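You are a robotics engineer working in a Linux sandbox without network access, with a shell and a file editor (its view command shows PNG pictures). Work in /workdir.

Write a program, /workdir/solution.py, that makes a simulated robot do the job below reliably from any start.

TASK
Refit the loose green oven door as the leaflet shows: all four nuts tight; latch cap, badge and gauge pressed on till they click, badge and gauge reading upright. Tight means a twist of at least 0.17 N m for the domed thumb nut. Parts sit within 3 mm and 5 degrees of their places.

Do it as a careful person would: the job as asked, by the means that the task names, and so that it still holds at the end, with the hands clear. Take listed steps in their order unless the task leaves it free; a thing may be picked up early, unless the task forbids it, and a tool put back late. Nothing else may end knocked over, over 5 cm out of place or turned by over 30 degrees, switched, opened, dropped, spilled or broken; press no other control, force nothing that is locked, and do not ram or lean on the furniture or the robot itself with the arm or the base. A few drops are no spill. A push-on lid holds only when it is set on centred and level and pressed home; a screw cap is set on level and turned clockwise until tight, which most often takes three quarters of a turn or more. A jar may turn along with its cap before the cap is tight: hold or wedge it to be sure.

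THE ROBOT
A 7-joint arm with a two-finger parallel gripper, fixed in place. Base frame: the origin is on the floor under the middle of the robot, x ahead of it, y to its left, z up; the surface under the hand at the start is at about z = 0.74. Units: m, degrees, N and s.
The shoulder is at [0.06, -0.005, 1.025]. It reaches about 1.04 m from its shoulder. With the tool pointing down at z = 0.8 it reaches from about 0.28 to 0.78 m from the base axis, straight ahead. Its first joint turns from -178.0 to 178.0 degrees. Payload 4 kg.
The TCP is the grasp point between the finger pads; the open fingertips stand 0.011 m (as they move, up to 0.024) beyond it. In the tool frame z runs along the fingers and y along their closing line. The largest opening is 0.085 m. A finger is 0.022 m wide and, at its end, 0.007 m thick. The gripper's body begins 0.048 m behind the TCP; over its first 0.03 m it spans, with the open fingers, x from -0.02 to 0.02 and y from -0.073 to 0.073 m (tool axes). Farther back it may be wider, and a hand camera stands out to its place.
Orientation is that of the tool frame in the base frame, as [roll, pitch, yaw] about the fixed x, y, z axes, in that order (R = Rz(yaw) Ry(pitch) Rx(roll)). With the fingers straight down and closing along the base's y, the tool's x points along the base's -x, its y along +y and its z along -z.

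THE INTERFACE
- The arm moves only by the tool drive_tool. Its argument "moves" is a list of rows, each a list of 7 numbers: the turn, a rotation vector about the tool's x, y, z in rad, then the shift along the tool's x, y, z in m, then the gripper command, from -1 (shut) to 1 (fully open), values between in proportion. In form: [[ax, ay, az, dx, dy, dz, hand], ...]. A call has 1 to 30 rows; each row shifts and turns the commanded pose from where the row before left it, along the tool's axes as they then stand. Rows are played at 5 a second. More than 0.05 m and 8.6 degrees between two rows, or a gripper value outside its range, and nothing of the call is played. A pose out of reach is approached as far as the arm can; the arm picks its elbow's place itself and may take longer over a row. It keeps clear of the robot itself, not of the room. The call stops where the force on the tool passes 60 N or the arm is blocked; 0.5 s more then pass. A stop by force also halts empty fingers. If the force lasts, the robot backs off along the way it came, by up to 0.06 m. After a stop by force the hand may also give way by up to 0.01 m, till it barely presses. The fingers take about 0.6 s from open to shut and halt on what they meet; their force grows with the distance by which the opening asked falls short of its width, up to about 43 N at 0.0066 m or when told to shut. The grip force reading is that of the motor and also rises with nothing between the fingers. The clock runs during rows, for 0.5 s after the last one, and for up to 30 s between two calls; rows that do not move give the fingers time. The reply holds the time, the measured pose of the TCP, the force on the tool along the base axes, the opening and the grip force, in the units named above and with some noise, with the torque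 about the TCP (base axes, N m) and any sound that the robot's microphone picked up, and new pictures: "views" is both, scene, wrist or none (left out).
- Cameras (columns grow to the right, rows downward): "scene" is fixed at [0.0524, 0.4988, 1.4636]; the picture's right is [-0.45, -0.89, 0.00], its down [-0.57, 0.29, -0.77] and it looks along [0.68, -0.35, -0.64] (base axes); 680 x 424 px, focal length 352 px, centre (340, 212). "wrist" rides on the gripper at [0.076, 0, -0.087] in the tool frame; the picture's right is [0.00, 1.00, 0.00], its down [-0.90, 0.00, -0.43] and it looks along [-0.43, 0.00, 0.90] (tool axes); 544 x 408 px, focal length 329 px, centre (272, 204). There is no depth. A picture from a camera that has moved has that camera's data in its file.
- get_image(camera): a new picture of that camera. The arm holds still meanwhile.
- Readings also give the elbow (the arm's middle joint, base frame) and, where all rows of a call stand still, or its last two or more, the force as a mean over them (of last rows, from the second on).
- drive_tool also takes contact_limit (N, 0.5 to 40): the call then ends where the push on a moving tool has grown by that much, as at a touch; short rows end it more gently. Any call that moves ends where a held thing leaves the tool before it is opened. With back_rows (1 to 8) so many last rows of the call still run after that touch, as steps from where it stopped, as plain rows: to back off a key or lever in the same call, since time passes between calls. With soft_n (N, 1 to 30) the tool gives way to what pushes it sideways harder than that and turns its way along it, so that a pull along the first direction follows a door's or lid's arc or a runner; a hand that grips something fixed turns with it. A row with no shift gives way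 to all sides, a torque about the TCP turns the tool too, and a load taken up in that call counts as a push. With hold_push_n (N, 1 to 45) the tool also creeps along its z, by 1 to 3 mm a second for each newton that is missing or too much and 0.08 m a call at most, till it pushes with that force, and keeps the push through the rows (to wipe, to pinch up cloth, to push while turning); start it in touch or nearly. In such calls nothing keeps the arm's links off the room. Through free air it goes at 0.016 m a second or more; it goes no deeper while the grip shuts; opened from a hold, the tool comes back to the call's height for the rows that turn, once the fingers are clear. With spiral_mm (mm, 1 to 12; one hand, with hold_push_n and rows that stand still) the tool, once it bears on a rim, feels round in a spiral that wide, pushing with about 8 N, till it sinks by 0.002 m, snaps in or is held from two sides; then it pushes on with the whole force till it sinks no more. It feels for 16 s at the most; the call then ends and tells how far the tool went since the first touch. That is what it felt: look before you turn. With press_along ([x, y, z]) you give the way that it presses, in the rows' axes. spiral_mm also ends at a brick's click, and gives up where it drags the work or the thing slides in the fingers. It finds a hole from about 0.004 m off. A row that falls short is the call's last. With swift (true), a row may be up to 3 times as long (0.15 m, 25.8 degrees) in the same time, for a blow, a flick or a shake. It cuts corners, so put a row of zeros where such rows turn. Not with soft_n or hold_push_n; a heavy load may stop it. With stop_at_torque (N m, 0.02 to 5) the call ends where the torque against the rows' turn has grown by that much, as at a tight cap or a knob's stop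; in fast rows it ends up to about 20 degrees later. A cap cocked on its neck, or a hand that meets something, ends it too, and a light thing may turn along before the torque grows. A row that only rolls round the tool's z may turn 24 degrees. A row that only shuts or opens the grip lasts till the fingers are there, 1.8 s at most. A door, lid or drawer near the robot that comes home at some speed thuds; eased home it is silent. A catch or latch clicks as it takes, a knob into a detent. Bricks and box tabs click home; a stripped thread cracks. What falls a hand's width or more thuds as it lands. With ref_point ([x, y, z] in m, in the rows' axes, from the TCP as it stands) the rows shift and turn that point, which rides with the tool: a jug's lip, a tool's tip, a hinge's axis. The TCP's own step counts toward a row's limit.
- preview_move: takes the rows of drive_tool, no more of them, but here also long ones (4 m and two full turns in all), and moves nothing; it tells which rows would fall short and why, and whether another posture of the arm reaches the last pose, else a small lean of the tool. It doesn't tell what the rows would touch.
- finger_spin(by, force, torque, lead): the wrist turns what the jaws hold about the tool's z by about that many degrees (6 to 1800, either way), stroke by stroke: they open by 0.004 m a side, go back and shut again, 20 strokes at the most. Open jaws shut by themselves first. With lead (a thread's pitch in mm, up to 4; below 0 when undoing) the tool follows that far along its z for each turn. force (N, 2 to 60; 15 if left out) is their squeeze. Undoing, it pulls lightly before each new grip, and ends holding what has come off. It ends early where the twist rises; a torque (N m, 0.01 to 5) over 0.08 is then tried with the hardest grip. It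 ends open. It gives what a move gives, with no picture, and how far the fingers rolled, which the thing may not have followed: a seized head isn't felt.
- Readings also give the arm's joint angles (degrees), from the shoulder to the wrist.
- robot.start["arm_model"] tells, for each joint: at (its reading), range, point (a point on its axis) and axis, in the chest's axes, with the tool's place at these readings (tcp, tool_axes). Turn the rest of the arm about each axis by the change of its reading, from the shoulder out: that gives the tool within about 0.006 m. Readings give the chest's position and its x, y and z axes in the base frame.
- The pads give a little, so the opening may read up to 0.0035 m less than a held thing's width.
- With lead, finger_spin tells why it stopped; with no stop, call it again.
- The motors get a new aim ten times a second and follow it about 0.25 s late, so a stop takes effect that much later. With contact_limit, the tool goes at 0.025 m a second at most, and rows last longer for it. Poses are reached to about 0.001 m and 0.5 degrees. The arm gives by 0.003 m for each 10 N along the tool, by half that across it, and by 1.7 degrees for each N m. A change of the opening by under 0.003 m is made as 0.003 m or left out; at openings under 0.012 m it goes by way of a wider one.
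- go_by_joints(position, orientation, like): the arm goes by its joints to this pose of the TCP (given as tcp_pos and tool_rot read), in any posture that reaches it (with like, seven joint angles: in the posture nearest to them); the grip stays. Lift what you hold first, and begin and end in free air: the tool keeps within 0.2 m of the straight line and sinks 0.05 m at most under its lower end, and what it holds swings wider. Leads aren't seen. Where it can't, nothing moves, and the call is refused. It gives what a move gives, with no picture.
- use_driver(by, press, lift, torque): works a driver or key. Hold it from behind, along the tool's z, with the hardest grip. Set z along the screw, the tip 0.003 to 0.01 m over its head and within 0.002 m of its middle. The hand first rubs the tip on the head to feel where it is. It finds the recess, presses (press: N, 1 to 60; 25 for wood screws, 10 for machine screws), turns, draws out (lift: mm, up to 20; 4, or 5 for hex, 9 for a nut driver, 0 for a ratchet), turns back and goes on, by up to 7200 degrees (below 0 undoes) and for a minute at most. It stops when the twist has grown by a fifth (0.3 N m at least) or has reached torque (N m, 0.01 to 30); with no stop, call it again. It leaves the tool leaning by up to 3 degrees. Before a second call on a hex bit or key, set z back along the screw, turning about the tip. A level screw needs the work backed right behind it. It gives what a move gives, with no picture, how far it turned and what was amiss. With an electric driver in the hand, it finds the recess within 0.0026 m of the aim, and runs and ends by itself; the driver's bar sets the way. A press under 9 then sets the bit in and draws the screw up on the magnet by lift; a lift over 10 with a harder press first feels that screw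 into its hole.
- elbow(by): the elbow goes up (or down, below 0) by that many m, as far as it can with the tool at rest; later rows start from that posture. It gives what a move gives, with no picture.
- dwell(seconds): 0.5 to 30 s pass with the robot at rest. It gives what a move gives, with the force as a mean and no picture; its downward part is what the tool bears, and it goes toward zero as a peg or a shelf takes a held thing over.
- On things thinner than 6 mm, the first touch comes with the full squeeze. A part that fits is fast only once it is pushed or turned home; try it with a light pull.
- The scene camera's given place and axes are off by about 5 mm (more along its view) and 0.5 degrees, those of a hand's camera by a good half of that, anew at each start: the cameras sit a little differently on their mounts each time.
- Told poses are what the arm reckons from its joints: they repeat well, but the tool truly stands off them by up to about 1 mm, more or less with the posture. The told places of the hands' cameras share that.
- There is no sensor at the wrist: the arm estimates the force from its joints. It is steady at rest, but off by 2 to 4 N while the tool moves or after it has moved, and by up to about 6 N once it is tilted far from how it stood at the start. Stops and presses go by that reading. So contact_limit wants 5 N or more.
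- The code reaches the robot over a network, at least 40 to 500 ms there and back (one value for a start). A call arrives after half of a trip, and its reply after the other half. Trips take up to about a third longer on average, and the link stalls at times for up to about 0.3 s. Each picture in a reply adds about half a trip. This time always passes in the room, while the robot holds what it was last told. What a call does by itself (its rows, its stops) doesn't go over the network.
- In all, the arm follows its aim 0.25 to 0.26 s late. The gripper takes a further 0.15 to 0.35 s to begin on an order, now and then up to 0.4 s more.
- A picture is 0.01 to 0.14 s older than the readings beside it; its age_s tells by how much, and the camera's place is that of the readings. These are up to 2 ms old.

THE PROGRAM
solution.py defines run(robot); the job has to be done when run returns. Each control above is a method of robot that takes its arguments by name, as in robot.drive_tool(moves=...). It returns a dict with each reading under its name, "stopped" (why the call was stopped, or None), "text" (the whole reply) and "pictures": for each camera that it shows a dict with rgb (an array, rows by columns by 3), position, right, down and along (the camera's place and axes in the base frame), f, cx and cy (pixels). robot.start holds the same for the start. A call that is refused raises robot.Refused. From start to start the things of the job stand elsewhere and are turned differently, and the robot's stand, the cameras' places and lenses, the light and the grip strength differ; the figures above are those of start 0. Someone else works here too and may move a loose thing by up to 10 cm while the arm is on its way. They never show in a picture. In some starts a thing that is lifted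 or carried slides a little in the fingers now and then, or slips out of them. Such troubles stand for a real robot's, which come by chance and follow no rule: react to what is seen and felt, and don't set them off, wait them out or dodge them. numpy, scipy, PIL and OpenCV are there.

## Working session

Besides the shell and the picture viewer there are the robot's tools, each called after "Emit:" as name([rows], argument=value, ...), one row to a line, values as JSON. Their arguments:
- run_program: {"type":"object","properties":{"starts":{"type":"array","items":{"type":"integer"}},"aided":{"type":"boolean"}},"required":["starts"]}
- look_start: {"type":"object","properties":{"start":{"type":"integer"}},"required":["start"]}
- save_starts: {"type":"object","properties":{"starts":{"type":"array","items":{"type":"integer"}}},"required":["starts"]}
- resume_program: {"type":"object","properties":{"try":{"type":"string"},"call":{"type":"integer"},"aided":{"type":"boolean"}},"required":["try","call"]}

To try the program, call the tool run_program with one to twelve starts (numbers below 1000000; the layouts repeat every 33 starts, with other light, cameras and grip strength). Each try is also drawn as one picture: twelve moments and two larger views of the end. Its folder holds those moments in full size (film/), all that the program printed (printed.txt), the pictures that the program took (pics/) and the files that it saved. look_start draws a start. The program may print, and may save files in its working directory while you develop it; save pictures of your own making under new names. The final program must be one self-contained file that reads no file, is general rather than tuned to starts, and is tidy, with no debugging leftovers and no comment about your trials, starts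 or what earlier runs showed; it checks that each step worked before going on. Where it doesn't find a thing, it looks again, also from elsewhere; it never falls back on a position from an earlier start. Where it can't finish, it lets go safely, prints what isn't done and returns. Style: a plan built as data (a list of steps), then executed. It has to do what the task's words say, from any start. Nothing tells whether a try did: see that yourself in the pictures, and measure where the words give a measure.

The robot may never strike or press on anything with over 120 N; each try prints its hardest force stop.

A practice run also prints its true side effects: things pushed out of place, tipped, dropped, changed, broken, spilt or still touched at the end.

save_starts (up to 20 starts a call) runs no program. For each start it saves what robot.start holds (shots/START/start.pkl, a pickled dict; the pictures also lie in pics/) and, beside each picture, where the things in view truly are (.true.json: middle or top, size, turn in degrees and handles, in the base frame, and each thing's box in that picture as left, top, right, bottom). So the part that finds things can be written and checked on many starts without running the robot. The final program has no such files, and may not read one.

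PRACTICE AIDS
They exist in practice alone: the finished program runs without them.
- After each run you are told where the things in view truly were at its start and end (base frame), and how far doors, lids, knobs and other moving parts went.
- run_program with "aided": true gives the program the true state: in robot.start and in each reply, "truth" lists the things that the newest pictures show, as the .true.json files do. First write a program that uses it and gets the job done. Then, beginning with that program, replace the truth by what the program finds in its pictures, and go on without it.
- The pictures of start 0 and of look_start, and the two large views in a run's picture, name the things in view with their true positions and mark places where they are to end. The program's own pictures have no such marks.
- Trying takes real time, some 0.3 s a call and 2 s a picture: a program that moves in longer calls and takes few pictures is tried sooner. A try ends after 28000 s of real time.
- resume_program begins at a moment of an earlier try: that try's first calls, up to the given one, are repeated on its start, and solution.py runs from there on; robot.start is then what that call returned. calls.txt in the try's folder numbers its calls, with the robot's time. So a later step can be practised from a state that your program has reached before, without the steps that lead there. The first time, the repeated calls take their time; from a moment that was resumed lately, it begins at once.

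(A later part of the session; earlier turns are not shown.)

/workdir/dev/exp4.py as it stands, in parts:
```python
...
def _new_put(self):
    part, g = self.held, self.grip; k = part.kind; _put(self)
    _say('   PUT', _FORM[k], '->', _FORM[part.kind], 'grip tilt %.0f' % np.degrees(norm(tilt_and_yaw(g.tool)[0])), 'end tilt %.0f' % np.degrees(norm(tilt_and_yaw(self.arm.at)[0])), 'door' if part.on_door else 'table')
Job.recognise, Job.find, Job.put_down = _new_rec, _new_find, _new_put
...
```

```bash
cd /workdir/runs; for s in 200 201 204 205 206 207 208 210; do echo "######## $s"; grep -v "^  #\|  fit \|print \|^== " 016_start$s/log.txt | grep -v "REC \([A-Z_]*\) -> \1 True true tilt [0-9]* z [-0-9]* off [0-2]\." | cut -c1-140 | sed 's/true tilt/t/; s/grip tilt//; s/end tilt//'; done
```

```text
######## 200
==== SAB 0 None
==== SAB 2 side
   PUT NUT -> NUT_ON_SIDE  35  55 table
   SAB done side
   FIND True [('NUT', 0.84, F, 't 90 z -5 off 1.6')]
   REC NUT -> NUT_ON_SIDE True t 90 z -5 off 0.6
   PUT NUT_ON_SIDE -> NUT  45  35 table
   REC NUT -> NUT True t 0 z 0 off 3.9
==== SAB 4 None
==== SAB 5 door
   PUT LATCH -> LATCH  0  0 door
   SAB done door
   FIND True [('LATCH', 1.2, T, 't 0 z 34 off 0.5')]
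==== SAB 6 door
   PUT CAP -> CAP  0  0 door
   SAB done door
   FIND True [('CAP', 0.85, T, 't 0 z 34 off 1.2')]
==== SAB 7 side
   PUT PILLAR -> PILLAR_ON_SIDE  35  55 table
   SAB done side
   FIND True [('PILLAR_ON_SIDE', 0.99, F, 't 90 z -3 off 6.3')]
   PUT PILLAR_ON_SIDE -> PILLAR  30  55 table
==== SAB 8 None
==== SAB 9 door
   PUT HANDLE -> HANDLE  20  20 door
   SAB done door
   FIND True [('HANDLE', 1.45, T, 't 0 z 34 off 0.4')]
real 1598
######## 201
==== SAB 0 door
   PUT STRAP -> STRAP  0  0 door
   SAB done door
   FIND True [('STRAP', 1.05, T, 't 0 z 34 off 1.4')]
==== SAB 2 inv
   PUT NUT -> NUT_ON_SIDE  35  55 table
   SAB no grip
   FIND True [('NUT', 0.87, F, 't 90 z -5 off 3.0')]
   FIND True []
==== SAB 4 door
   PUT BUSH -> BUSH  0  1 door
   SAB done door
   FIND True [('BUSH', 1.55, T, 't 0 z 34 off 1.3')]
==== SAB 5 None
==== SAB 6 side
   PUT CAP -> CAP_ON_SIDE  35  55 table
   SAB done side
   FIND True [('CAP', 1.41, F, None)]
   REC CAP -> CAP True None
   REC CAP -> CAP_INVERTED True None
   REC CAP_INVERTED -> CAP_INVERTED True None
   PUT CAP_INVERTED -> CAP_ON_SIDE  45  45 table
   PUT CAP_ON_SIDE -> CAP  20  60 table
==== SAB 7 side
   PUT PILLAR -> PILLAR_ON_SIDE  45  45 table
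   SAB done side
   FIND True [('PILLAR_ON_SIDE', 1.13, F, 't 90 z -4 off 5.1')]
   PUT PILLAR_ON_SIDE -> PILLAR  30  55 table
==== SAB 8 side
   SAB trouble max() iterable argument is empty
   FIND False [('STRAP', 1.48, F, 't 0 z 0 off 1.3'), ('PILLAR', 0.87, F, 'true tilt 0 z 0 off 0.8'), ('NUT', 1.04, F, 'true tilt 0 
==== SAB 9 None
real 1957
######## 204
==== SAB 0 None
   PUT STRAP -> STRAP  30  30 door
==== SAB 2 inv
   SAB trouble the arm falls short of a pose
   PUT NUT -> NUT_ON_SIDE  35  55 table
   REC NUT_ON_SIDE -> NUT True t 90 z -4 off 1.1
   REC NUT -> NUT_ON_SIDE True t 90 z -4 off 1.5
   REC NUT_ON_SIDE -> NUT_ON_SIDE True t 90 z -4 off 3.1
   PUT NUT_ON_SIDE -> NUT  45  35 table
==== SAB 4 door
   PUT BUSH -> BUSH  0  0 door
   SAB done door
   FIND True [('BUSH', 1.56, T, 't 0 z 34 off 0.7')]
==== SAB 5 None
==== SAB 6 door
   PUT CAP -> CAP  0  0 door
   SAB done door
   FIND True [('CAP', 0.8, T, 't 0 z 34 off 1.1')]
==== SAB 7 side
   PUT PILLAR -> PILLAR_ON_SIDE  35  55 table
   SAB done side
   FIND True [('PILLAR_ON_SIDE', 0.98, F, 't 90 z -3 off 0.8')]
   PUT PILLAR_ON_SIDE -> PILLAR  30  55 table
==== SAB 8 side
   PUT PILLAR -> PILLAR_ON_SIDE  35  55 door
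   SAB done side
   FIND True [('PILLAR_ON_SIDE', 1.22, T, 't 90 z 34 off 5.8')]
!! inner pillar: the arm falls short of a pose
   PUT PILLAR_ON_SIDE -> PILLAR  25  60 table
==== SAB 9 door
   PUT HANDLE -> HANDLE  0  0 door
   SAB done door
   FIND True [('HANDLE', 1.62, T, 't 0 z 34 off 1.5')]
real 1806
######## 205
==== SAB 0 None
==== SAB 2 side
   PUT NUT -> NUT_ON_SIDE  35  55 table
   SAB done side
   FIND True [('NUT', 1.0, F, 't 90 z -4 off 2.3')]
   REC NUT -> NUT True t 90 z -4 off 3.2
   REC NUT -> NUT True t 90 z -4 off 3.5
   FIND True [('NUT', 0.97, F, 't 90 z -4 off 4.3')]
   REC NUT -> NUT True t 90 z -4 off 3.5
   REC NUT -> NUT_ON_SIDE True t 90 z -4 off 1.7
   REC NUT_ON_SIDE -> NUT_ON_SIDE True t 90 z -4 off 5.0
   PUT NUT_ON_SIDE -> NUT  45  35 table
!! nut on the upper strap: it does not go onto its pins
   PUT NUT -> NUT  0  0 table
==== SAB 4 door
   PUT BUSH -> BUSH  0  0 door
   SAB done door
   FIND True [('BUSH', 1.57, T, 't 0 z 34 off 1.0')]
==== SAB 5 None
==== SAB 6 inv
   PUT CAP -> CAP_ON_SIDE  30  60 table
   SAB trouble the arm falls short of a pose
   SAB trouble the arm falls short of a pose
   REC CAP_ON_SIDE -> CAP_ON_SIDE False t 180 z 0 off 661.4
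   FIND True []
   FIND False [('CAP_INVERTED', 1.41, F, 't 180 z 0 off 1.4'), ('NUT', 0.93, F, 'true tilt 0 z 0 off 3.7'), ('NUT', 0.9, F, 'true ti
   PUT CAP_INVERTED -> CAP_ON_SIDE  35  55 table
   PUT CAP_ON_SIDE -> CAP  20  60 table
==== SAB 7 side
   PUT PILLAR -> PILLAR_ON_SIDE  35  55 table
   SAB done side
   FIND True [('PILLAR_ON_SIDE', 1.02, F, 't 90 z -4 off 3.3')]
   PUT PILLAR_ON_SIDE -> PILLAR  30  55 table
==== SAB 8 None
==== SAB 9 door
   PUT HANDLE -> HANDLE  0  0 door
   SAB done door
   FIND True [('HANDLE', 1.39, T, 't 0 z 34 off 1.1')]
real 2177
######## 206
==== SAB 0 None
==== SAB 2 side
   PUT NUT -> NUT_ON_SIDE  30  60 table
   SAB done side
   FIND True [('NUT', 1.04, F, 't 90 z -5 off 3.3')]
   FIND True [('NUT', 1.0, F, 't 90 z -5 off 5.2')]
   REC NUT -> NUT True t 90 z -5 off 4.3
   REC NUT -> NUT True t 90 z -5 off 5.6
   FIND True [('NUT_ON_SIDE', 0.96, F, 't 90 z -5 off 2.0')]
   REC NUT_ON_SIDE -> NUT_ON_SIDE True t 90 z -5 off 3.2
   FIND True []
==== SAB 4 door
   PUT BUSH -> BUSH  0  0 door
   SAB done door
   FIND True [('BUSH', 1.5, T, 't 0 z 34 off 0.6')]
==== SAB 5 door
   PUT LATCH -> LATCH  0  0 door
   SAB done door
   FIND True [('LATCH', 1.37, T, 't 0 z 34 off 1.6')]
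==== SAB 6 side
   PUT CAP -> CAP_ON_SIDE  35  55 table
   SAB done side
   FIND True [('CAP', 1.43, F, 't 180 z 0 off 0.9')]
!! latch cap: it does not go onto its pins
   PUT CAP -> CAP  0  1 table
!! latch cap: it does not go onto its pins
   PUT CAP -> CAP  0  0 table
   REC CAP -> CAP_INVERTED True None
   REC CAP_INVERTED -> CAP_INVERTED True None
   PUT CAP_INVERTED -> CAP_ON_SIDE  45  45 table
   PUT CAP_ON_SIDE -> CAP  40  40 table
==== SAB 7 side
   SAB trouble the arm falls short of a pose
   PUT PILLAR -> PILLAR_ON_SIDE  35  55 table
   PUT PILLAR_ON_SIDE -> PILLAR  30  55 table
==== SAB 8 side
   PUT PILLAR -> PILLAR_ON_SIDE  35  55 table
   SAB done side
   FIND True [('PILLAR_ON_SIDE', 1.05, F, 't 90 z 0 off 2.0')]
   PUT PILLAR_ON_SIDE -> PILLAR  30  55 table
==== SAB 9 door
   PUT HANDLE -> HANDLE  0  0 door
   SAB done door
   FIND True [('HANDLE', 1.61, T, 't 0 z 34 off 1.4')]
real 2374
######## 207
==== SAB 0 None
==== SAB 2 side
   PUT NUT -> NUT_ON_SIDE  25  65 table
   SAB done side
   FIND True [('NUT', 0.95, F, 't 90 z 0 off 3.7')]
   REC NUT -> NUT True t 90 z 0 off 3.3
   FIND True [('NUT_ON_SIDE', 0.95, F, 't 90 z 0 off 2.2')]
   REC NUT_ON_SIDE -> NUT_INVERTED True t 90 z 0 off 3.1
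   REC NUT_INVERTED -> NUT_ON_SIDE True t 90 z 0 off 4.5
   PUT NUT_ON_SIDE -> NUT  45  35 table
==== SAB 4 door
   PUT BUSH -> BUSH  10  10 door
   SAB done door
   FIND True [('BUSH', 1.55, T, 't 0 z 34 off 2.0')]
==== SAB 5 door
   PUT LATCH -> LATCH  0  0 door
   SAB done door
   FIND True [('LATCH', 1.55, T, 't 0 z 34 off 1.5')]
==== SAB 6 inv
   PUT CAP -> CAP_ON_SIDE  35  55 door
   REC CAP_ON_SIDE -> CAP_ON_SIDE False t 180 z 34 off 12.2
   SAB no grip
   REC CAP_ON_SIDE -> CAP_ON_SIDE False t 180 z 34 off 11.5
   FIND True []
   FIND False [('NUT', 1.06, F, 't 0 z 0 off 3.2'), ('NUT', 1.04, F, 'true tilt 0 z 0 off 1.4'), ('NUT', 0.87, F, 'true tilt 0 z 0 o
   FIND True []
   FIND False [('CAP_INVERTED', 1.26, T, 't 180 z 34 off 1.5'), ('NUT', 1.11, F, 'true tilt 0 z 0 off 1.4'), ('NUT', 1.07, F, 'true 
   PUT CAP_INVERTED -> CAP_ON_SIDE  40  50 table
   PUT CAP_ON_SIDE -> CAP  45  35 table
==== SAB 7 side
   PUT PILLAR -> PILLAR_ON_SIDE  35  55 door
   SAB done side
   FIND True [('PILLAR_ON_SIDE', 1.14, T, 't 90 z 34 off 1.4')]
   PUT PILLAR_ON_SIDE -> PILLAR  45  40 table
==== SAB 8 side
   PUT PILLAR -> PILLAR_ON_SIDE  45  45 door
   SAB done side
   FIND True [('PILLAR_ON_SIDE', 1.19, T, 't 90 z 31 off 5.8')]
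   PUT PILLAR_ON_SIDE -> PILLAR  30  55 table
==== SAB 9 None
   FIND True [('HANDLE', 1.46, F, 't 0 z 0 off 2.5')]
   PUT HANDLE -> HANDLE  20  20 door
real 2449
######## 208
==== SAB 0 None
==== SAB 2 inv
   PUT NUT -> NUT_ON_SIDE  30  60 table
   PUT NUT_ON_SIDE -> NUT_INVERTED  35  53 table
   SAB done inv
   FIND True [('NUT_INVERTED', 1.15, F, 't 180 z 0 off 1.0')]
   PUT NUT_INVERTED -> NUT_ON_SIDE  45  45 table
   REC NUT_ON_SIDE -> NUT_ON_SIDE False t 0 z 0 off 66.8
   FIND True [('NUT', 0.84, F, 't 0 z 0 off 4.7')]
==== SAB 4 door
   PUT BUSH -> BUSH  10  10 door
   SAB done door
   FIND True [('BUSH', 1.49, T, 't 0 z 34 off 1.3')]
==== SAB 5 door
   PUT LATCH -> LATCH  0  1 door
   SAB done door
   FIND True [('LATCH', 1.45, T, 't 0 z 34 off 1.5')]
==== SAB 6 inv
   PUT CAP -> CAP_ON_SIDE  35  55 table
   REC CAP_ON_SIDE -> CAP_ON_SIDE False t 180 z 0 off 5.7
   SAB no grip
   REC CAP_ON_SIDE -> CAP_ON_SIDE False t 180 z 0 off 2.9
   FIND True [('CAP', 1.39, F, 't 180 z 0 off 0.7')]
   PUT CAP -> CAP  25  25 door
!! latch cap: it does not go onto its pins
   PUT CAP -> CAP  0  0 table
   REC CAP -> CAP True None
   REC CAP -> CAP True None
!! latch cap: it does not go onto its pins
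   PUT CAP -> CAP  0  0 table
!! latch cap: it does not go onto its pins
!! FAILED 6 inv gave up on the latch cap
==== SAB 7 side
   PUT PILLAR -> PILLAR_ON_SIDE  35  55 table
   SAB done side
   FIND True [('PILLAR_ON_SIDE', 1.12, F, 't 90 z -3 off 0.8')]
   PUT PILLAR_ON_SIDE -> PILLAR  25  60 table
   REC PILLAR -> PILLAR True None
   REC PILLAR -> PILLAR True None
==== SAB 8 side
   PUT PILLAR -> PILLAR_ON_SIDE  35  55 door
   SAB done side
   FIND True [('PILLAR_ON_SIDE', 1.21, T, 't 90 z 30 off 2.1')]
   PUT PILLAR_ON_SIDE -> PILLAR  40  45 table
==== SAB 9 door
   PUT HANDLE -> HANDLE  0  0 door
   SAB done door
   FIND True [('HANDLE', 1.68, T, 't 0 z 34 off 2.4')]
real 2546
######## 210
==== SAB 0 None
   PUT STRAP -> STRAP  10  10 door
==== SAB 2 side
   PUT NUT -> NUT_ON_SIDE  35  55 door
   SAB done side
   FIND True [('NUT_ON_SIDE', 1.06, T, 't 90 z 29 off 0.3')]
   PUT NUT_ON_SIDE -> NUT  45  35 table
==== SAB 4 door
   PUT BUSH -> BUSH  0  1 door
   SAB done door
   FIND True [('BUSH', 1.57, T, 't 0 z 34 off 0.8')]
==== SAB 5 door
   PUT LATCH -> LATCH  0  0 door
   SAB done door
   FIND True [('LATCH', 1.58, T, 't 0 z 34 off 1.3')]
==== SAB 6 side
   PUT CAP -> CAP_ON_SIDE  25  65 table
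   SAB done side
   FIND True [('CAP_ON_SIDE', 1.38, F, 't 90 z -4 off 0.5')]
   PUT CAP_ON_SIDE -> CAP  40  40 table
==== SAB 7 side
   PUT PILLAR -> PILLAR_ON_SIDE  35  55 table
   SAB done side
   FIND True [('PILLAR_ON_SIDE', 1.12, F, 't 90 z 0 off 6.2')]
   REC PILLAR_ON_SIDE -> PILLAR_ON_SIDE False t 90 z 0 off 5.7
   FIND True [('PILLAR_ON_SIDE', 1.1, F, 't 90 z 0 off 5.8')]
   PUT PILLAR_ON_SIDE -> PILLAR  25  60 table
   REC PILLAR -> PILLAR True None
   REC PILLAR -> PILLAR True None
==== SAB 8 None
==== SAB 9 None
   PUT HANDLE -> HANDLE  25  25 door
real 1830
```

```bash
cd /workdir/dev; wc -l src/*.py; cat src/a_geometry.py src/b_arm.py
```

```text
   69 src/a_geometry.py
  188 src/b_arm.py
  207 src/c_shapes.py
  150 src/d_views.py
  223 src/e_finding.py
  172 src/f_grips.py
  589 src/g_job.py
 1598 total
import itertools
import re
from dataclasses import dataclass

import cv2
import numpy as np
from scipy.spatial import ConvexHull, cKDTree
from scipy.spatial.transform import Rotation as Rot

MM = 1e-3
TABLE = 0.74
inv, norm = np.linalg.inv, np.linalg.norm


class Trouble(Exception):
    """A step did not work."""


# ---------------------------------------------------------------- geometry

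def pose(p=(0, 0, 0), yaw=0.0):
    T = np.eye(4)
    c, s = np.cos(np.radians(yaw)), np.sin(np.radians(yaw))
    T[:2, :2], T[:3, 3] = [[c, -s], [s, c]], p
    return T


def screw(shift=(0, 0, 0), turn=(0, 0, 0)):
    T = np.eye(4)
    T[:3, :3], T[:3, 3] = Rot.from_rotvec(turn).as_matrix(), shift
    return T


def apply(T, points):
    return np.asarray(points, float) @ T[:3, :3].T + T[:3, 3]


def raised(T, height):
    return pose((0, 0, height)) @ T


def wrap(angle):
    return (angle + 180.0) % 360.0 - 180.0


def heading(T):
    return np.degrees(np.arctan2(T[1, 0], T[0, 0]))


def turn_of(T):
    return Rot.from_matrix(T[:3, :3]).as_rotvec()


def close(A, B, mm, degrees):
    miss = inv(A) @ B
    return norm(miss[:3, 3]) < mm * MM and norm(turn_of(miss)) < np.radians(degrees)


def downward(p, yaw, lean=0.0):
    """Tool pose with the fingers down and the camera towards yaw; lean swings the fingers that way."""
    return pose(p, yaw) @ screw(turn=(0, -np.radians(lean), 0)) @ np.diag([1.0, -1.0, -1.0, 1.0])


def tilt_and_yaw(T):
    axis = np.cross((0, 0, -1.0), T[:3, 2])
    tilt = axis / max(norm(axis), 1e-9) * np.arctan2(norm(axis), -T[2, 2])
    return tilt, heading(screw(turn=-tilt) @ T)


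# ---------------------------------------------------------------- the arm

SHOULDER = np.array([0.06, 0.0, 1.025])
UPPER_ARM, FOREARM, HAND = 0.421, 0.314, 0.310
NEAREST, FARTHEST, WRIST_BEND = 0.26, 0.722, 112.0
OPEN, RELEASE = 85 * MM, 13 * MM
CAMERA_AT, CAMERA_AXIS = np.array([0.076, 0, -0.086]), np.array([-0.43, 0, 0.903])


def wrist_of(T):
    """The wrist's centre, from the shoulder."""
    return T[:3, 3] - HAND * T[:3, 2] - SHOULDER


def bearing(T):
    x, y, _ = wrist_of(T)
    return np.degrees(np.arctan2(y, x))


def winding(T):
    """About how far the last joint is turned from its middle."""
    return wrap(tilt_and_yaw(T)[1] - bearing(T))


def forearm(T):
    """The forearm's direction with the elbow up."""
    w = wrist_of(T)
    d = np.clip(norm(w), NEAREST, FARTHEST)
    slope = np.arcsin(w[2] / norm(w)) - np.arccos((FOREARM ** 2 + d ** 2 - UPPER_ARM ** 2) / (2 * FOREARM * d))
    return np.r_[np.cos(slope) * w[:2] / norm(w[:2]), np.sin(slope)]


def stretch(T):
    """+1 where a pose is too far for the arm, -1 where it is too near, else 0."""
    d = norm(wrist_of(T))
    if not NEAREST < d < FARTHEST:
        return 1 if d > NEAREST else -1
    return int(forearm(T) @ T[:3, 2] < np.cos(np.radians(WRIST_BEND)))


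def reachable(T):
    return not stretch(T) and not stretch(raised(T, 0.04)) and abs(winding(T)) < 150


def strain(T):
    """A cost that grows as the last joint nears its end and as the wrist comes near to flipping over."""
    x, y, _ = np.cross(forearm(T), T[:3, 2]) @ T[:3, :3]
    plain = winding(T)
    flip = wrap(np.degrees(np.arctan2(x, -y)) - plain)
    wound = max(abs(plain), abs(plain + wrap(2 * flip) / 2))
    return wound / 40 + (max(wound - 115, 0) / 6) ** 2 + min(abs(flip) / 25, 3.5) ** 2


def within_reach(T):
    """The pose, shifted towards or away from the robot as far as the arm needs."""
    T = T.copy()
    outward = wrist_of(T)[:2] / norm(wrist_of(T)[:2])
    for _ in range(150):
        if not stretch(T):
            break
        T[:2, 3] -= stretch(T) * 2 * MM * outward
    return T


def vantage(target, yaw, lean, distance):
    """A tool pose whose camera looks at target, swung about it where the arm needs that."""
    T = pose(target) @ downward((0, 0, 0), yaw, lean) @ pose(-CAMERA_AXIS * distance - CAMERA_AT)
    for _ in range(25):
        if not stretch(T):
            break
        across = np.cross(wrist_of(T), (0, 0, 1.0))
        swing = screw(turn=across / norm(across) * np.radians(2) * stretch(T))
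        T = pose(target) @ swing @ pose(-np.asarray(target)) @ T
    return within_reach(T)


class Arm:
    """Turns goals into rows and keeps track of the pose that the robot was told."""

    def __init__(self, robot):
        self.robot, self.opening, self.sounds, self.cramped = robot, OPEN, set(), False
        self.note(robot.start)

    def note(self, reply, aim=None):
        self.reply = reply
        self.sounds.update(re.findall(r'\w+', str(reply.get('heard', ''))))
        self.at = screw(reply['tcp_pos'], Rot.from_euler('xyz', reply['tool_rot'], degrees=True).as_rotvec())
        if aim is None or reply['stopped'] or not close(aim, self.at, 2.5, 1.5):
            self.aim, self.landings = self.at, 1
        else:
            miss, self.landings = inv(aim) @ self.at, min(self.landings + 1, 6)
            self.aim = aim @ screw(miss[:3, 3] / self.landings, turn_of(miss) / self.landings)
        return reply

    @property
    def width(self):
        return self.reply['grip_width']

    def play(self, path, **options):
        """Drives through a list of poses; options hold for the last call."""
        while True:
            now, path = path[:30], path[30:]
            steps = [inv(a) @ b for a, b in zip([self.aim] + now, now)]
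            rows = [[*map(float, turn_of(s)), *map(float, s[:3, 3]), float(2 * self.opening / OPEN - 1)]
                    for s in steps]
            reply = self.note(self.robot.drive_tool(moves=rows, **({} if path else options)), now[-1])
            if not path or reply['stopped'] or not close(self.aim, now[-1], 30, 8):
                return reply
            path = [now[-1], *path]

    def set_fingers(self, opening, **options):
        self.opening = opening
        return self.note(self.play([self.aim], **options))

    def bear(self, push, rows, **options):
        """Pushes along the tool with that force, standing still for so many rows."""
        return self.note(self.play([self.aim] * rows, hold_push_n=push, **options))

    def route(self, goals, step):
        path, beyond = [self.aim], self.reply['joint angles'][6] - winding(self.aim)
        yaw = bearing(self.aim) + winding(self.aim) + 360 * np.sign(beyond) * (abs(beyond) > 270)
        for goal in goals:
            start = path[-1]
            if len(path) > 1 and np.allclose(start, goal):
                continue
            a = np.r_[start[:3, 3], tilt_and_yaw(start)[0], yaw]
            yaw = bearing(goal) + winding(goal)
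            b = np.r_[goal[:3, 3], tilt_and_yaw(goal)[0], yaw]
            turn = np.hypot(b[6] - a[6], np.degrees(norm(b[3:6] - a[3:6])))
            n = int(np.ceil(max(norm(b[:3] - a[:3]) / step, turn / 8.2, 1)))
            while True:
                leg = [within_reach(screw(q[:3], q[3:6]) @ downward((0, 0, 0), q[6]))
                       for q in np.linspace(a, b, n + 1)[1:-1]] + [goal]
                if all(close(p, q, 49, 8.5) for p, q in zip([start] + leg, leg)):
                    break
                if n > 150:
                    raise Trouble('the arm finds no way there')
                n += 1
            path += leg
        return path[1:]

    def go(self, *goals, step=0.047, rest=0, **options):
        """Moves in free air; makes sure of getting there."""
        for _ in range(3):
            reply = self.play(self.route(goals, step) + [goals[-1]] * rest, **options)
            if reply['stopped']:
                self.cramped = 'left the tool' not in reply['stopped']
                raise Trouble('the arm was stopped on its way: ' + reply['stopped'])
            if close(goals[-1], self.at, 3, 2):
                return reply
            if not close(goals[-1], self.at, 20, 15):
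                break
            goals = goals[-1:]
        self.cramped = True
        raise Trouble('the arm falls short of a pose')

    def feel(self, goal, step, limit):
        """Moves slowly towards goal, till a touch of so many newtons."""
        self.note(self.play(self.route([goal], step), contact_limit=limit))

    def lift_elbow(self):
        if abs(self.reply['joint angles'][2]) > 30:
            self.note(self.robot.elbow(by=0.2))

    def straighten(self):
        """Where the wrist has flipped over or the arm got stuck, rises high and takes up the plain posture."""
        *_, roll, _, wound = self.reply['joint angles']
        if self.cramped or max(abs(roll), abs(wrap(wound - winding(self.aim)))) > 110:
            spin = pose(yaw=30 * np.sign(wound) * (abs(wound) > 120))
            self.play(self.route([within_reach(raised(self.aim, 0.05))], 0.025))
            self.play(self.route([within_reach(raised(self.aim, TABLE + 0.36 - self.aim[2, 3]) @ spin)], 0.04))
            if self.at[2, 3] > TABLE + 0.28:
                self.unwind(bearing(self.aim))
            self.cramped = False

    def unwind(self, towards):
        """Takes up the plain elbow-up posture, high over the table and facing that way."""
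        for radius, height, aside in ((0.42, 1.09, 0), (0.50, 1.06, 0), (0.42, 1.10, 25), (0.42, 1.10, -25)):
            yaw = float(towards + aside)
            goal = downward(apply(pose((*SHOULDER[:2], height), yaw), (radius, 0, 0)), yaw, 10)
            angles = Rot.from_matrix(goal[:3, :3]).as_euler('xyz', degrees=True)
            try:
                return self.note(self.robot.go_by_joints(position=goal[:3, 3].tolist(), orientation=angles.tolist(),
                                                         like=[yaw, 15, 0, 90, 0, 65, 0]))
            except self.robot.Refused:
                continue
```

```bash
cd /workdir/dev; cat src/c_shapes.py src/d_views.py
```

```text
# ---------------------------------------------------------------- shapes (in mm)

def lattice(xs, ys, zs, spacing):
    axes = [np.linspace(a, b, int(np.ceil((b - a) / spacing)) + 1) for a, b in (xs, ys, zs)]
    return np.stack(np.meshgrid(*axes), -1).reshape(-1, 3)


def circle(r, z, x=0.0, y=0.0, n=32):
    a = np.arange(n) * 2 * np.pi / n
    return np.c_[x + r * np.cos(a), y + r * np.sin(a), np.full(n, z)]


def turned(profile, x=0.0, y=0.0, n=32):
    return np.vstack([circle(r, z, x, y, n) for r, z in profile])


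def oblong(x0, x1, width, z, radii, inset=0.0, y=0.0):
    (left, right), h = radii, width / 2
    corners = [(x1 - right, h - right, right), (x0 + left, h - left, left),
               (x0 + left, left - h, left), (x1 - right, right - h, right)]
    return np.array([(cx + max(r - inset, 0.05) * np.cos(a), y + cy + max(r - inset, 0.05) * np.sin(a), z)
                     for k, (cx, cy, r) in enumerate(corners) for a in (k + np.linspace(0, 1, 6)) * np.pi / 2])


def slab(x0, x1, width, z0, z1, radii, fillet, y=0.0):
    return np.vstack([oblong(x0, x1, width, z, radii, fillet * (1 - np.cos(a)), y)
                      for a in np.linspace(0, np.pi / 2, 4 if fillet > 2 else 2)
                      for z in (z0 + fillet * (1 - np.sin(a)), z1 - fillet * (1 - np.sin(a)))])


def pin(x, y, r, foot, top):
    return turned([(r, foot), (r, top - 1.1), (r - 1.1, top)], x, y, 16)


class Rim:
    """A closed line on a thing; dark where its inside is darker than its outside."""

    def __init__(self, points, weight=1.0, dark=False):
        self.points, self.weight, self.dark = points * MM, weight, dark
        self.skin = self.points[::4]

    def ahead(self, depth):
        """Its corners, cut back to where depth is positive."""
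        return self.points if depth.min() > 0 else self.points[:0]

    def line(self, pixels):
        return np.arange(len(pixels))

    def hides(self, eye, points):
        return np.zeros(len(points), bool)


class Lump(Rim):
    """A convex piece of a thing, seen by its outline."""

    def __init__(self, points, weight=1.0, dark=False):
        super().__init__(points, weight, dark)
        self.faces = np.unique(ConvexHull(self.points).equations.round(7), axis=0)
        low, high = self.points.min(0), self.points.max(0)
        skin = lattice((low[0], high[0]), (low[1], high[1]), (0, 0), 4.5 * MM)
        roof = self.faces[self.faces[:, 2] > 0.05]
        skin[:, 2] = (-(skin @ roof[:, :3].T + roof[:, 3]) / roof[:, 2]).min(1)
        self.skin = np.vstack([skin[(skin @ self.faces[:, :3].T + self.faces[:, 3]).max(1) < 0.5 * MM],
                               self.points[self.points[:, 2] > (low[2] + high[2]) / 2 - MM][::2]])

    def ahead(self, depth):
        front, back = depth > 0, depth <= 0
        t = (depth[front, None] / (depth[front, None] - depth[back][::8]))[..., None]
        cut = self.points[front, None] * (1 - t) + self.points[back][::8] * t
        return np.vstack([self.points[front], cut[::2].reshape(-1, 3)])

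    def line(self, pixels):
        return cv2.convexHull(pixels.astype(np.float32), clockwise=True, returnPoints=False)[:, 0]

    def hides(self, eye, points):
        a = self.faces[:, :3] @ eye + self.faces[:, 3] + 0.4 * MM
        b = points @ self.faces[:, :3].T + self.faces[:, 3] + 0.4 * MM
        t = a / (a - b + 1e-12)
        enter = np.where((a > 0) & (b <= 0), t, 0).max(1)
        leave = np.where((a <= 0) & (b > 0), t, 1).min(1)
        return (enter < leave) & ~((a > 0) & (b > 0)).any(1)


def hidden(shape, T, eye, points):
    eye, points = apply(inv(T), eye), apply(inv(T), points)
    return np.any([piece.hides(eye, points) for piece in shape], axis=0)


def skin(shape, T):
    """Points all over the upper side of a shape."""
    return apply(T, np.vstack([piece.skin for piece in shape]))


def underside(shape, T):
    """The height of a shape's lowest point."""
    return min(apply(T, piece.points)[:, 2].min() for piece in shape)


LEAFLET = [Rim(np.array([(-210, 0, 0), (210, 0, 0)]), 0.3),
           *[Rim(np.array([(u, 0, 0), (u, v, z)])) for u in (-210, 210) for v, z in ((100, 198), (193, 1))]]
DOOR_HALF, DOOR_TOP, DOOR_TONE = (194.65, 134.4), 34.0, -0.8
DOOR = [Lump(slab(-194.65, 194.65, 268.8, 0, DOOR_TOP, (10, 10), 9.9), 0.3, dark=True),
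        Lump(slab(-180, -166, 28, DOOR_TOP, 41.3, (0.6, 0.6), 0.5, y=-60)),
        Rim(circle(23.5, 38, 25, 70)), Rim(circle(27, 38, 25, 70)),
        Lump(pin(-95, -60, 3.6, DOOR_TOP, 58)),
        *[Lump(pin(135, v, 3.0, DOOR_TOP, 54)) for v in (75, -75)],
        *[Lump(pin(102, v, 2.9, DOOR_TOP, 42)) for v in (75, -75)],
        *[Lump(pin(u, -85, 2.2, DOOR_TOP, 39.5)) for u in (-10, 60)],
        *[Lump(pin(u, 25, 2.9, DOOR_TOP, 80)) for u in (-172, -72)],
        *[Lump(pin(-173, v, 2.5, 41.3, 55)) for v in (-49, -71)]]


@dataclass(eq=False)
class Kind:
    name: str
    shape: list
    look: list                  # areas seen from above, the outline first, each with its log brightness on the table
    width: float                # between the fingers
    height: float
    length: float = 0.0         # 0 for a round thing
    level: float = 8.0          # the height at which it has that look
    cue: float = 0.1            # how far to go by colour (the straps) or parallax (the rest) instead
    domed: bool = False         # glossy and without edges: the fingers find its middle better than the camera
    upright: object = None      # the same thing the right way up, if this is a way of lying fallen over

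    def __post_init__(self):
        self.upright = self.upright or self

    @property
    def fallen(self):
        return self.upright is not self

    @property
    def turns_matter(self):
        return bool(self.length) or self.name == 'gauge'


def _kinds():
    def bar(length, width, radius):
        return oblong(-length / 2, length / 2, width, 0, (radius, radius))

    knuckle = turned([(11.2, -15), (11.2, 15)], n=24)[:, [0, 2, 1]] + (57.3, 0, 11.3)
    yield Kind('hinge strap',
               [Lump(slab(-69, 50, 22.4, 0, 11.3, (5.4, 5.4), 0.8)), Lump(knuckle),
                Rim(circle(3.75, 11.3, -52.3), dark=True), Rim(circle(3.75, 11.3, -19.3), dark=True)],
               [(bar(138, 23, 5), -0.8), (oblong(46, 69, 32, 0, (2, 2)), -0.8),
                (circle(3.7, 0, -52.3), -1.3), (circle(3.7, 0, -19.3), -1.3)], 22.4, 22.5, 138, cue=0.5)
    yield Kind('nut', [Lump(turned([(12.3, 0), (12.4, 8.8), (10.6, 12), (6.6, 15.6), (2.6, 18)]))],
               [(circle(12.5, 0), -0.17), (circle(10, 0), -0.07), (circle(7.5, 0), 0.05)], 24.2, 18,
               cue=0.6, domed=True)
    yield Kind('latch bush',
               [Lump(turned([(10.7, 0), (10.7, 8)])), Rim(circle(10.5, 8), 0.5), Rim(circle(4.5, 8), dark=True)],
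               [(circle(10.7, 0), -0.15), (circle(4.5, 0), -1.0)], 21.6, 8)
    yield Kind('latch bar',
               [Lump(slab(-65, 64, 13.5, 0, 8, (2.8, 5.2), 0.8)), Rim(circle(4.7, 8, 52.2), dark=True),
                Lump(turned([(4.8, 16), (7.7, 19.6), (7.7, 32), (5.8, 34)], 4.2), 2.0, dark=True)],
               [(bar(129, 13.5, 4), -0.05), (circle(4.7, 0, 52.2), -1.0), (circle(8, 0, 4.2), -0.6)], 13.8, 34, 130)
    yield Kind('latch cap', [Lump(turned([(10.9, 0), (11, 10.5), (7.2, 13.9), (2, 15)]), dark=True)],
               [(circle(11.3, 0), -1.1)], 22, 15, domed=True)
    yield Kind('pillar',
               [Lump(turned([(9.8, 0), (9.8, 26)])), Rim(circle(9.6, 26), 0.5), Rim(circle(3.3, 26), dark=True)],
               [(circle(14, 0), -0.15), (circle(9.8, 0), 0.15), (circle(3.3, 0), -0.9)], 19.4, 26, level=26)
    yield Kind('handle bar',
               [Lump(slab(-66, 64.5, 19.2, 0, 10.5, (4, 8.3), 1.5)),
                Rim(circle(4.3, 10.5, -51.2), dark=True), Rim(circle(4.3, 10.5, 48.8), dark=True)],
               [(oblong(-66, 64.5, 19.2, 0, (4, 8.3)), 0.1),
                (circle(4.3, 0, -51.2), -0.9), (circle(4.3, 0, 48.8), -0.9)], 19.8, 11, 132)
    yield Kind('gauge', [Lump(turned([(21.7, 0), (22, 17.5)])), Rim(circle(20, 17))],
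               [(circle(22, 0), 0.15), (circle(8, 0), 0.08)], 44, 18, level=17)
    yield Kind('badge',
               [Lump(slab(-50, 50, 28, 0, 9.7, (0.6, 0.6), 0.5)),
                Rim(oblong(-46, 46, 19.2, 9.7, (1.5, 1.5)), 0.4), Rim(oblong(-47.3, 47.3, 21.6, 9.7, (2.5, 2.5)), 0.4)],
               [(bar(100, 28, 1), 0.1), (bar(80, 8, 1), -0.15)], 28, 10, 100)
    yield Kind('hotplate lid', [Lump(turned([(15.5, 0), (15.5, 6), (10, 10), (3, 11)]))],
               [(circle(15.3, 0), 0.05)], 31, 11, cue=0.5)


def fallen(kind, tip, tone, bores=(), cue=0.1):
    """The kind tipped over by these degrees about its axes; bores are holes (x, radius) in its underside."""
    pieces = kind.shape + [Rim(circle(r, 0, x)[::-1], 2.0, dark=True) for x, r in bores]
    points = [apply(screw(turn=np.radians(tip)), piece.points) / MM for piece in pieces]
    low, high = points[0].min(0), points[0].max(0)
    middle = (low + high) / 2 * (not kind.length, 1, 0) + (0, 0, np.vstack(points)[:, 2].min())
    points = [p - middle for p in points]
    top = np.vstack(points)[:, 2].max()
    look = [(p[ConvexHull(p[:, :2]).vertices], tone) for p, piece in zip(points, pieces) if isinstance(piece, Lump)]
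    look += [(p, tone - 0.8) for p, piece in zip(points, pieces) if piece.dark and p[:, 2].min() > top - 0.1]
    inverted = 180 in tip
    return Kind(kind.name, [type(piece)(p, piece.weight, piece.dark) for p, piece in zip(points, pieces)], look,
                high[1] - low[1], top, kind.length or (0.0 if inverted else high[0] - low[0]),
                round(top * (1 if inverted else 0.7)), cue, upright=kind)


STRAP, NUT, BUSH, LATCH, CAP, PILLAR, HANDLE, GAUGE, BADGE, LID = _kinds()
STRAP_ON_LEFT, STRAP_ON_RIGHT = (fallen(STRAP, (roll, 0, 0), -0.8, cue=0.5) for roll in (-90, 90))
HANDLE_ON_EDGE = fallen(HANDLE, (90, 0, 0), 0.1)
BADGE_ON_EDGE = fallen(BADGE, (90, 0, 0), 0.1)
BADGE_INVERTED = fallen(BADGE, (180, 0, 0), 0.1, [(-35, 2.7), (35, 2.7)])
PILLAR_ON_SIDE = fallen(PILLAR, (0, 90, 0), -0.2, [(0, 3.3)], 0.35)
PILLAR_ON_SIDE.look.append((oblong(-13, 13, 10, 0, (1, 1)), 0.3))
BUSH_ON_SIDE = fallen(BUSH, (0, 90, 0), -0.15)
NUT_ON_SIDE = fallen(NUT, (0, 90, 0), -0.05, [(0, 3.3)], 0.6)
NUT_INVERTED = fallen(NUT, (0, 180, 0), 0.0, [(0, 3.3)])
CAP_ON_SIDE = fallen(CAP, (0, 90, 0), -1.1)
CAP_INVERTED = fallen(CAP, (0, 180, 0), -0.9, [(0, 4.7)])


# ---------------------------------------------------------------- pictures

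def finger_tip(opening):
    """How far the fingertips stand beyond the TCP."""
    return np.sqrt((57.1 * MM) ** 2 - (opening / 2 - 5 * MM) ** 2) - 32.8 * MM


def finger_pieces(opening):
    """Convex pieces, in the tool frame, that cover both fingers."""
    y, z = opening / 2 / MM, finger_tip(opening) / MM
    pad = [(12, y - 1, z + 2.5), (12, y + 9, z + 2.5), (12, y - 1, z - 38), (12, y + 9, z - 38)]
    back = [(9, y + 5, z - 3), (9, y + 14, z - 6), (15, y + 30, z - 36), (15, y + 2, z - 42)]
    links = [(20, y + 2, z - 38), (20, y + 32, z - 38), (20, y / 2 + 58, z - 62), (20, y / 2 + 58, -80), (20, 6, -66)]
    return [np.array([(sx * a, side * b, c) for a, b, c in piece for sx in (1, -1)]) * MM
            for piece in (pad, back, links) for side in (1, -1)]


class View:
    """A picture with its camera's pose."""

    def __init__(self, picture, mount=np.eye(4), tool=None, opening=None):
        self.rgb = cv2.GaussianBlur(picture['rgb'].astype(np.float32), (0, 0), 0.7)
        self.f, self.centre = picture['f'], np.array([picture['cx'], picture['cy']]) - 0.5
        axes = np.transpose([picture['right'], picture['down'], picture['along']])
        self.told = screw(picture['position'], Rot.from_matrix(axes).as_rotvec())
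        self.pose, self.tool = self.told @ mount, tool
        self.gx, self.gy = cv2.Scharr(self.rgb, -1, 1, 0) / 32, cv2.Scharr(self.rgb, -1, 0, 1) / 32
        self.free = np.pad(np.ones(np.subtract(self.rgb.shape[:2], 6), np.uint8), 3)
        for piece in finger_pieces(opening) if tool is not None else []:
            cv2.fillConvexPoly(self.free, cv2.convexHull(self.project(apply(tool, piece)).round().astype(np.int32)), 0)

    def project(self, points):
        q = apply(inv(self.pose), points)
        return (self.f * q[..., :2] / np.maximum(q[..., 2:], 5 * MM) + self.centre).astype(np.float32)

    def sample(self, image, pixels, how=cv2.INTER_LINEAR):
        if pixels.ndim == 3:
            return cv2.remap(image, pixels.astype(np.float32), None, how)
        return self.sample(image, pixels[None], how)[0]

    def sees(self, pixels):
        return self.sample(self.free, pixels, cv2.INTER_NEAREST) > 0

    def edges(self, shape, T, blockers=()):
        """The shape's visible edges: points on it, their pixels and outward normals, weights, darkness."""
        found, camera = [], inv(self.pose) @ T
        for piece in shape:
            corners = piece.ahead(apply(camera, piece.points)[:, 2] - 35 * MM)
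            if len(corners) < 2:
                continue
            pixels = self.project(apply(T, corners))
            i = piece.line(pixels)
            j = np.roll(i, -1)
            sides = pixels[j] - pixels[i]
            lengths = norm(sides, axis=1) + 1e-9
            ends = np.r_[0, np.cumsum(lengths)]
            s = np.arange(1.0, min(ends[-1], 12000), 2.0)
            k = np.searchsorted(ends, s, 'right') - 1
            depth, t = apply(camera, corners)[:, 2], (s - ends[k]) / lengths[k]
            t = (t * depth[i[k]] / (t * depth[i[k]] + (1 - t) * depth[j[k]]))[:, None]
            found.append(np.c_[corners[i[k]] * (1 - t) + corners[j[k]] * t, sides[k][:, ::-1] * (-1, 1) / lengths[k, None],
                               np.full((len(k), 2), (piece.weight, piece.dark))])
        found = np.vstack(found + [np.zeros((0, 7))])
        if len(found):
            found = found[self.sees(self.project(apply(T, found[:, :3])))]
        for other, place in [(shape, T), *blockers]:
            found = found[~hidden(other, place, self.pose[:3, 3], apply(T, found[:, :3]))]
        return found[:, :3], self.project(apply(T, found[:, :3])), found[:, 3:5], found[:, 5], found[:, 6] > 0

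    def peaks(self, pixels, normals, dark, reach):
        """Offsets along the normals at which the picture has an edge, and how clear each is."""
        offsets = np.arange(-reach - 0.5, reach + 0.6, 0.5)
        at = pixels[:, None] + offsets[None, :, None] * normals[:, None]
        gx, gy = (self.sample(g, at, cv2.INTER_CUBIC) for g in (self.gx, self.gy))
        nx, ny = normals[:, 0, None, None], normals[:, 1, None, None]
        across, along = gx * nx + gy * ny, ((gy * nx - gx * ny) ** 2).mean(2)[:, 1:-1]
        steep = np.sqrt((across ** 2).mean(2)) * ~(dark[:, None] & (across.sum(2) < 0))
        before, here, after = steep[:, :-2], steep[:, 1:-1], steep[:, 2:]
        top = (here > before) & (here >= after)
        offsets = offsets[1:-1] + 0.25 * top * (after - before) / np.where(top, 2 * here - before - after, 1)
        clear = top * here / (2 + here / 2 + steep.max(1, keepdims=True) / 2)
        return offsets, clear * (here ** 2 / (here ** 2 + along + 1e-6)) ** 2

    def flow(self, points, normals):
        """How far edges at these points move along their normals as the points shift and turn (mm, mrad)."""
        q = apply(inv(self.pose), points)
        slope = self.f / q[:, 2:] * np.c_[normals, -(normals * q[:, :2]).sum(1) / q[:, 2]]
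        return np.c_[slope, np.cross(q, slope)] * MM


def carried_over(T):
    """Turns a small shift and turn in a frame into the same motion in the frame's parent."""
    R, p = T[:3, :3], T[:3, 3]
    return np.block([[R, np.cross(p, R.T).T], [np.zeros((3, 3)), R]])


def settle(terms, stiffness, start, sigma):
    """Robust least squares over edges that each have several candidates; returns the step and the match."""
    x, match = np.zeros(len(stiffness)), 0.0
    for _ in range(12):
        H, b, best, total = np.diag(stiffness), -stiffness * start, 0.0, 40.0
        for columns, J, offsets, clear, weights in terms:
            liking = clear * np.exp(-(offsets - (J @ x[columns])[:, None]) ** 2 / (2 * sigma ** 2))
            H[np.ix_(columns, columns)] += (J.T * (weights * liking.sum(1))) @ J
            b[columns] += J.T @ (weights * (liking * offsets).sum(1))
            best, total = best + weights @ liking.max(1), total + weights.sum()
        x, match = np.linalg.solve(H, b), best / total
    return x, match


FIXED = 1e7
LYING = np.array([0.02, 0.02, FIXED, FIXED, FIXED, 0.001])
ROUGH, FINE = [(7, 3.5), (5, 2.0), (3, 1.2), (3, 0.8)], [(4, 1.8), (3, 1.1), (3, 0.8)]


def fit(shape, T, views, passes=FINE, stiffness=LYING, blockers=()):
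    """Moves the shape onto the edges in the views; returns its pose and how well it matches (0 to 1)."""
    moved, match = np.zeros(6), 0.0
    for reach, sigma in passes:
        terms = []
        for view in views:
            points, pixels, normals, weights, dark = view.edges(shape, T, blockers)
            if len(points):
                J = view.flow(apply(T, points), normals) @ carried_over(inv(view.pose) @ T)
                terms.append((np.arange(6), J, *view.peaks(pixels, normals, dark, reach), weights))
        step, match = settle(terms, stiffness, moved, sigma)
        T, moved = T @ screw(step[:3] * MM, step[3:] * MM), moved + step
    return T, match


def calibrate(views, door):
    """Fits the door and the hand camera's error on its mount together; returns both, and the match."""
    state = np.zeros(12 + 6 * len(views))
    stiffness = np.r_[LYING, [0.3] * 3, [0.1] * 3, np.tile([40.0] * 3 + [10.0] * 3, len(views))]
    for reach, sigma in [(10, 5), (8, 3.5), (5, 2), (4, 1.3), (3, 0.9), (3, 0.7)]:
        terms = []
        for i, view in enumerate(views):
            points, pixels, normals, weights, dark = view.edges(DOOR, door)
            if len(points):
                flow = view.flow(apply(door, points), normals)
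                J = np.c_[flow @ carried_over(inv(view.pose) @ door), -flow, -flow]
                terms.append((np.r_[:12, 12 + 6 * i:18 + 6 * i], J, *view.peaks(pixels, normals, dark, reach), weights))
        step, match = settle(terms, stiffness, state, sigma)
        state += step
        door = door @ screw(step[:3] * MM, step[3:6] * MM)
        for view, own in zip(views, state[12:].reshape(-1, 6) + state[6:12]):
            view.pose = view.told @ screw(own[:3] * MM, own[3:] * MM)
    return door, screw(state[6:9] * MM, state[9:12] * MM), match
```

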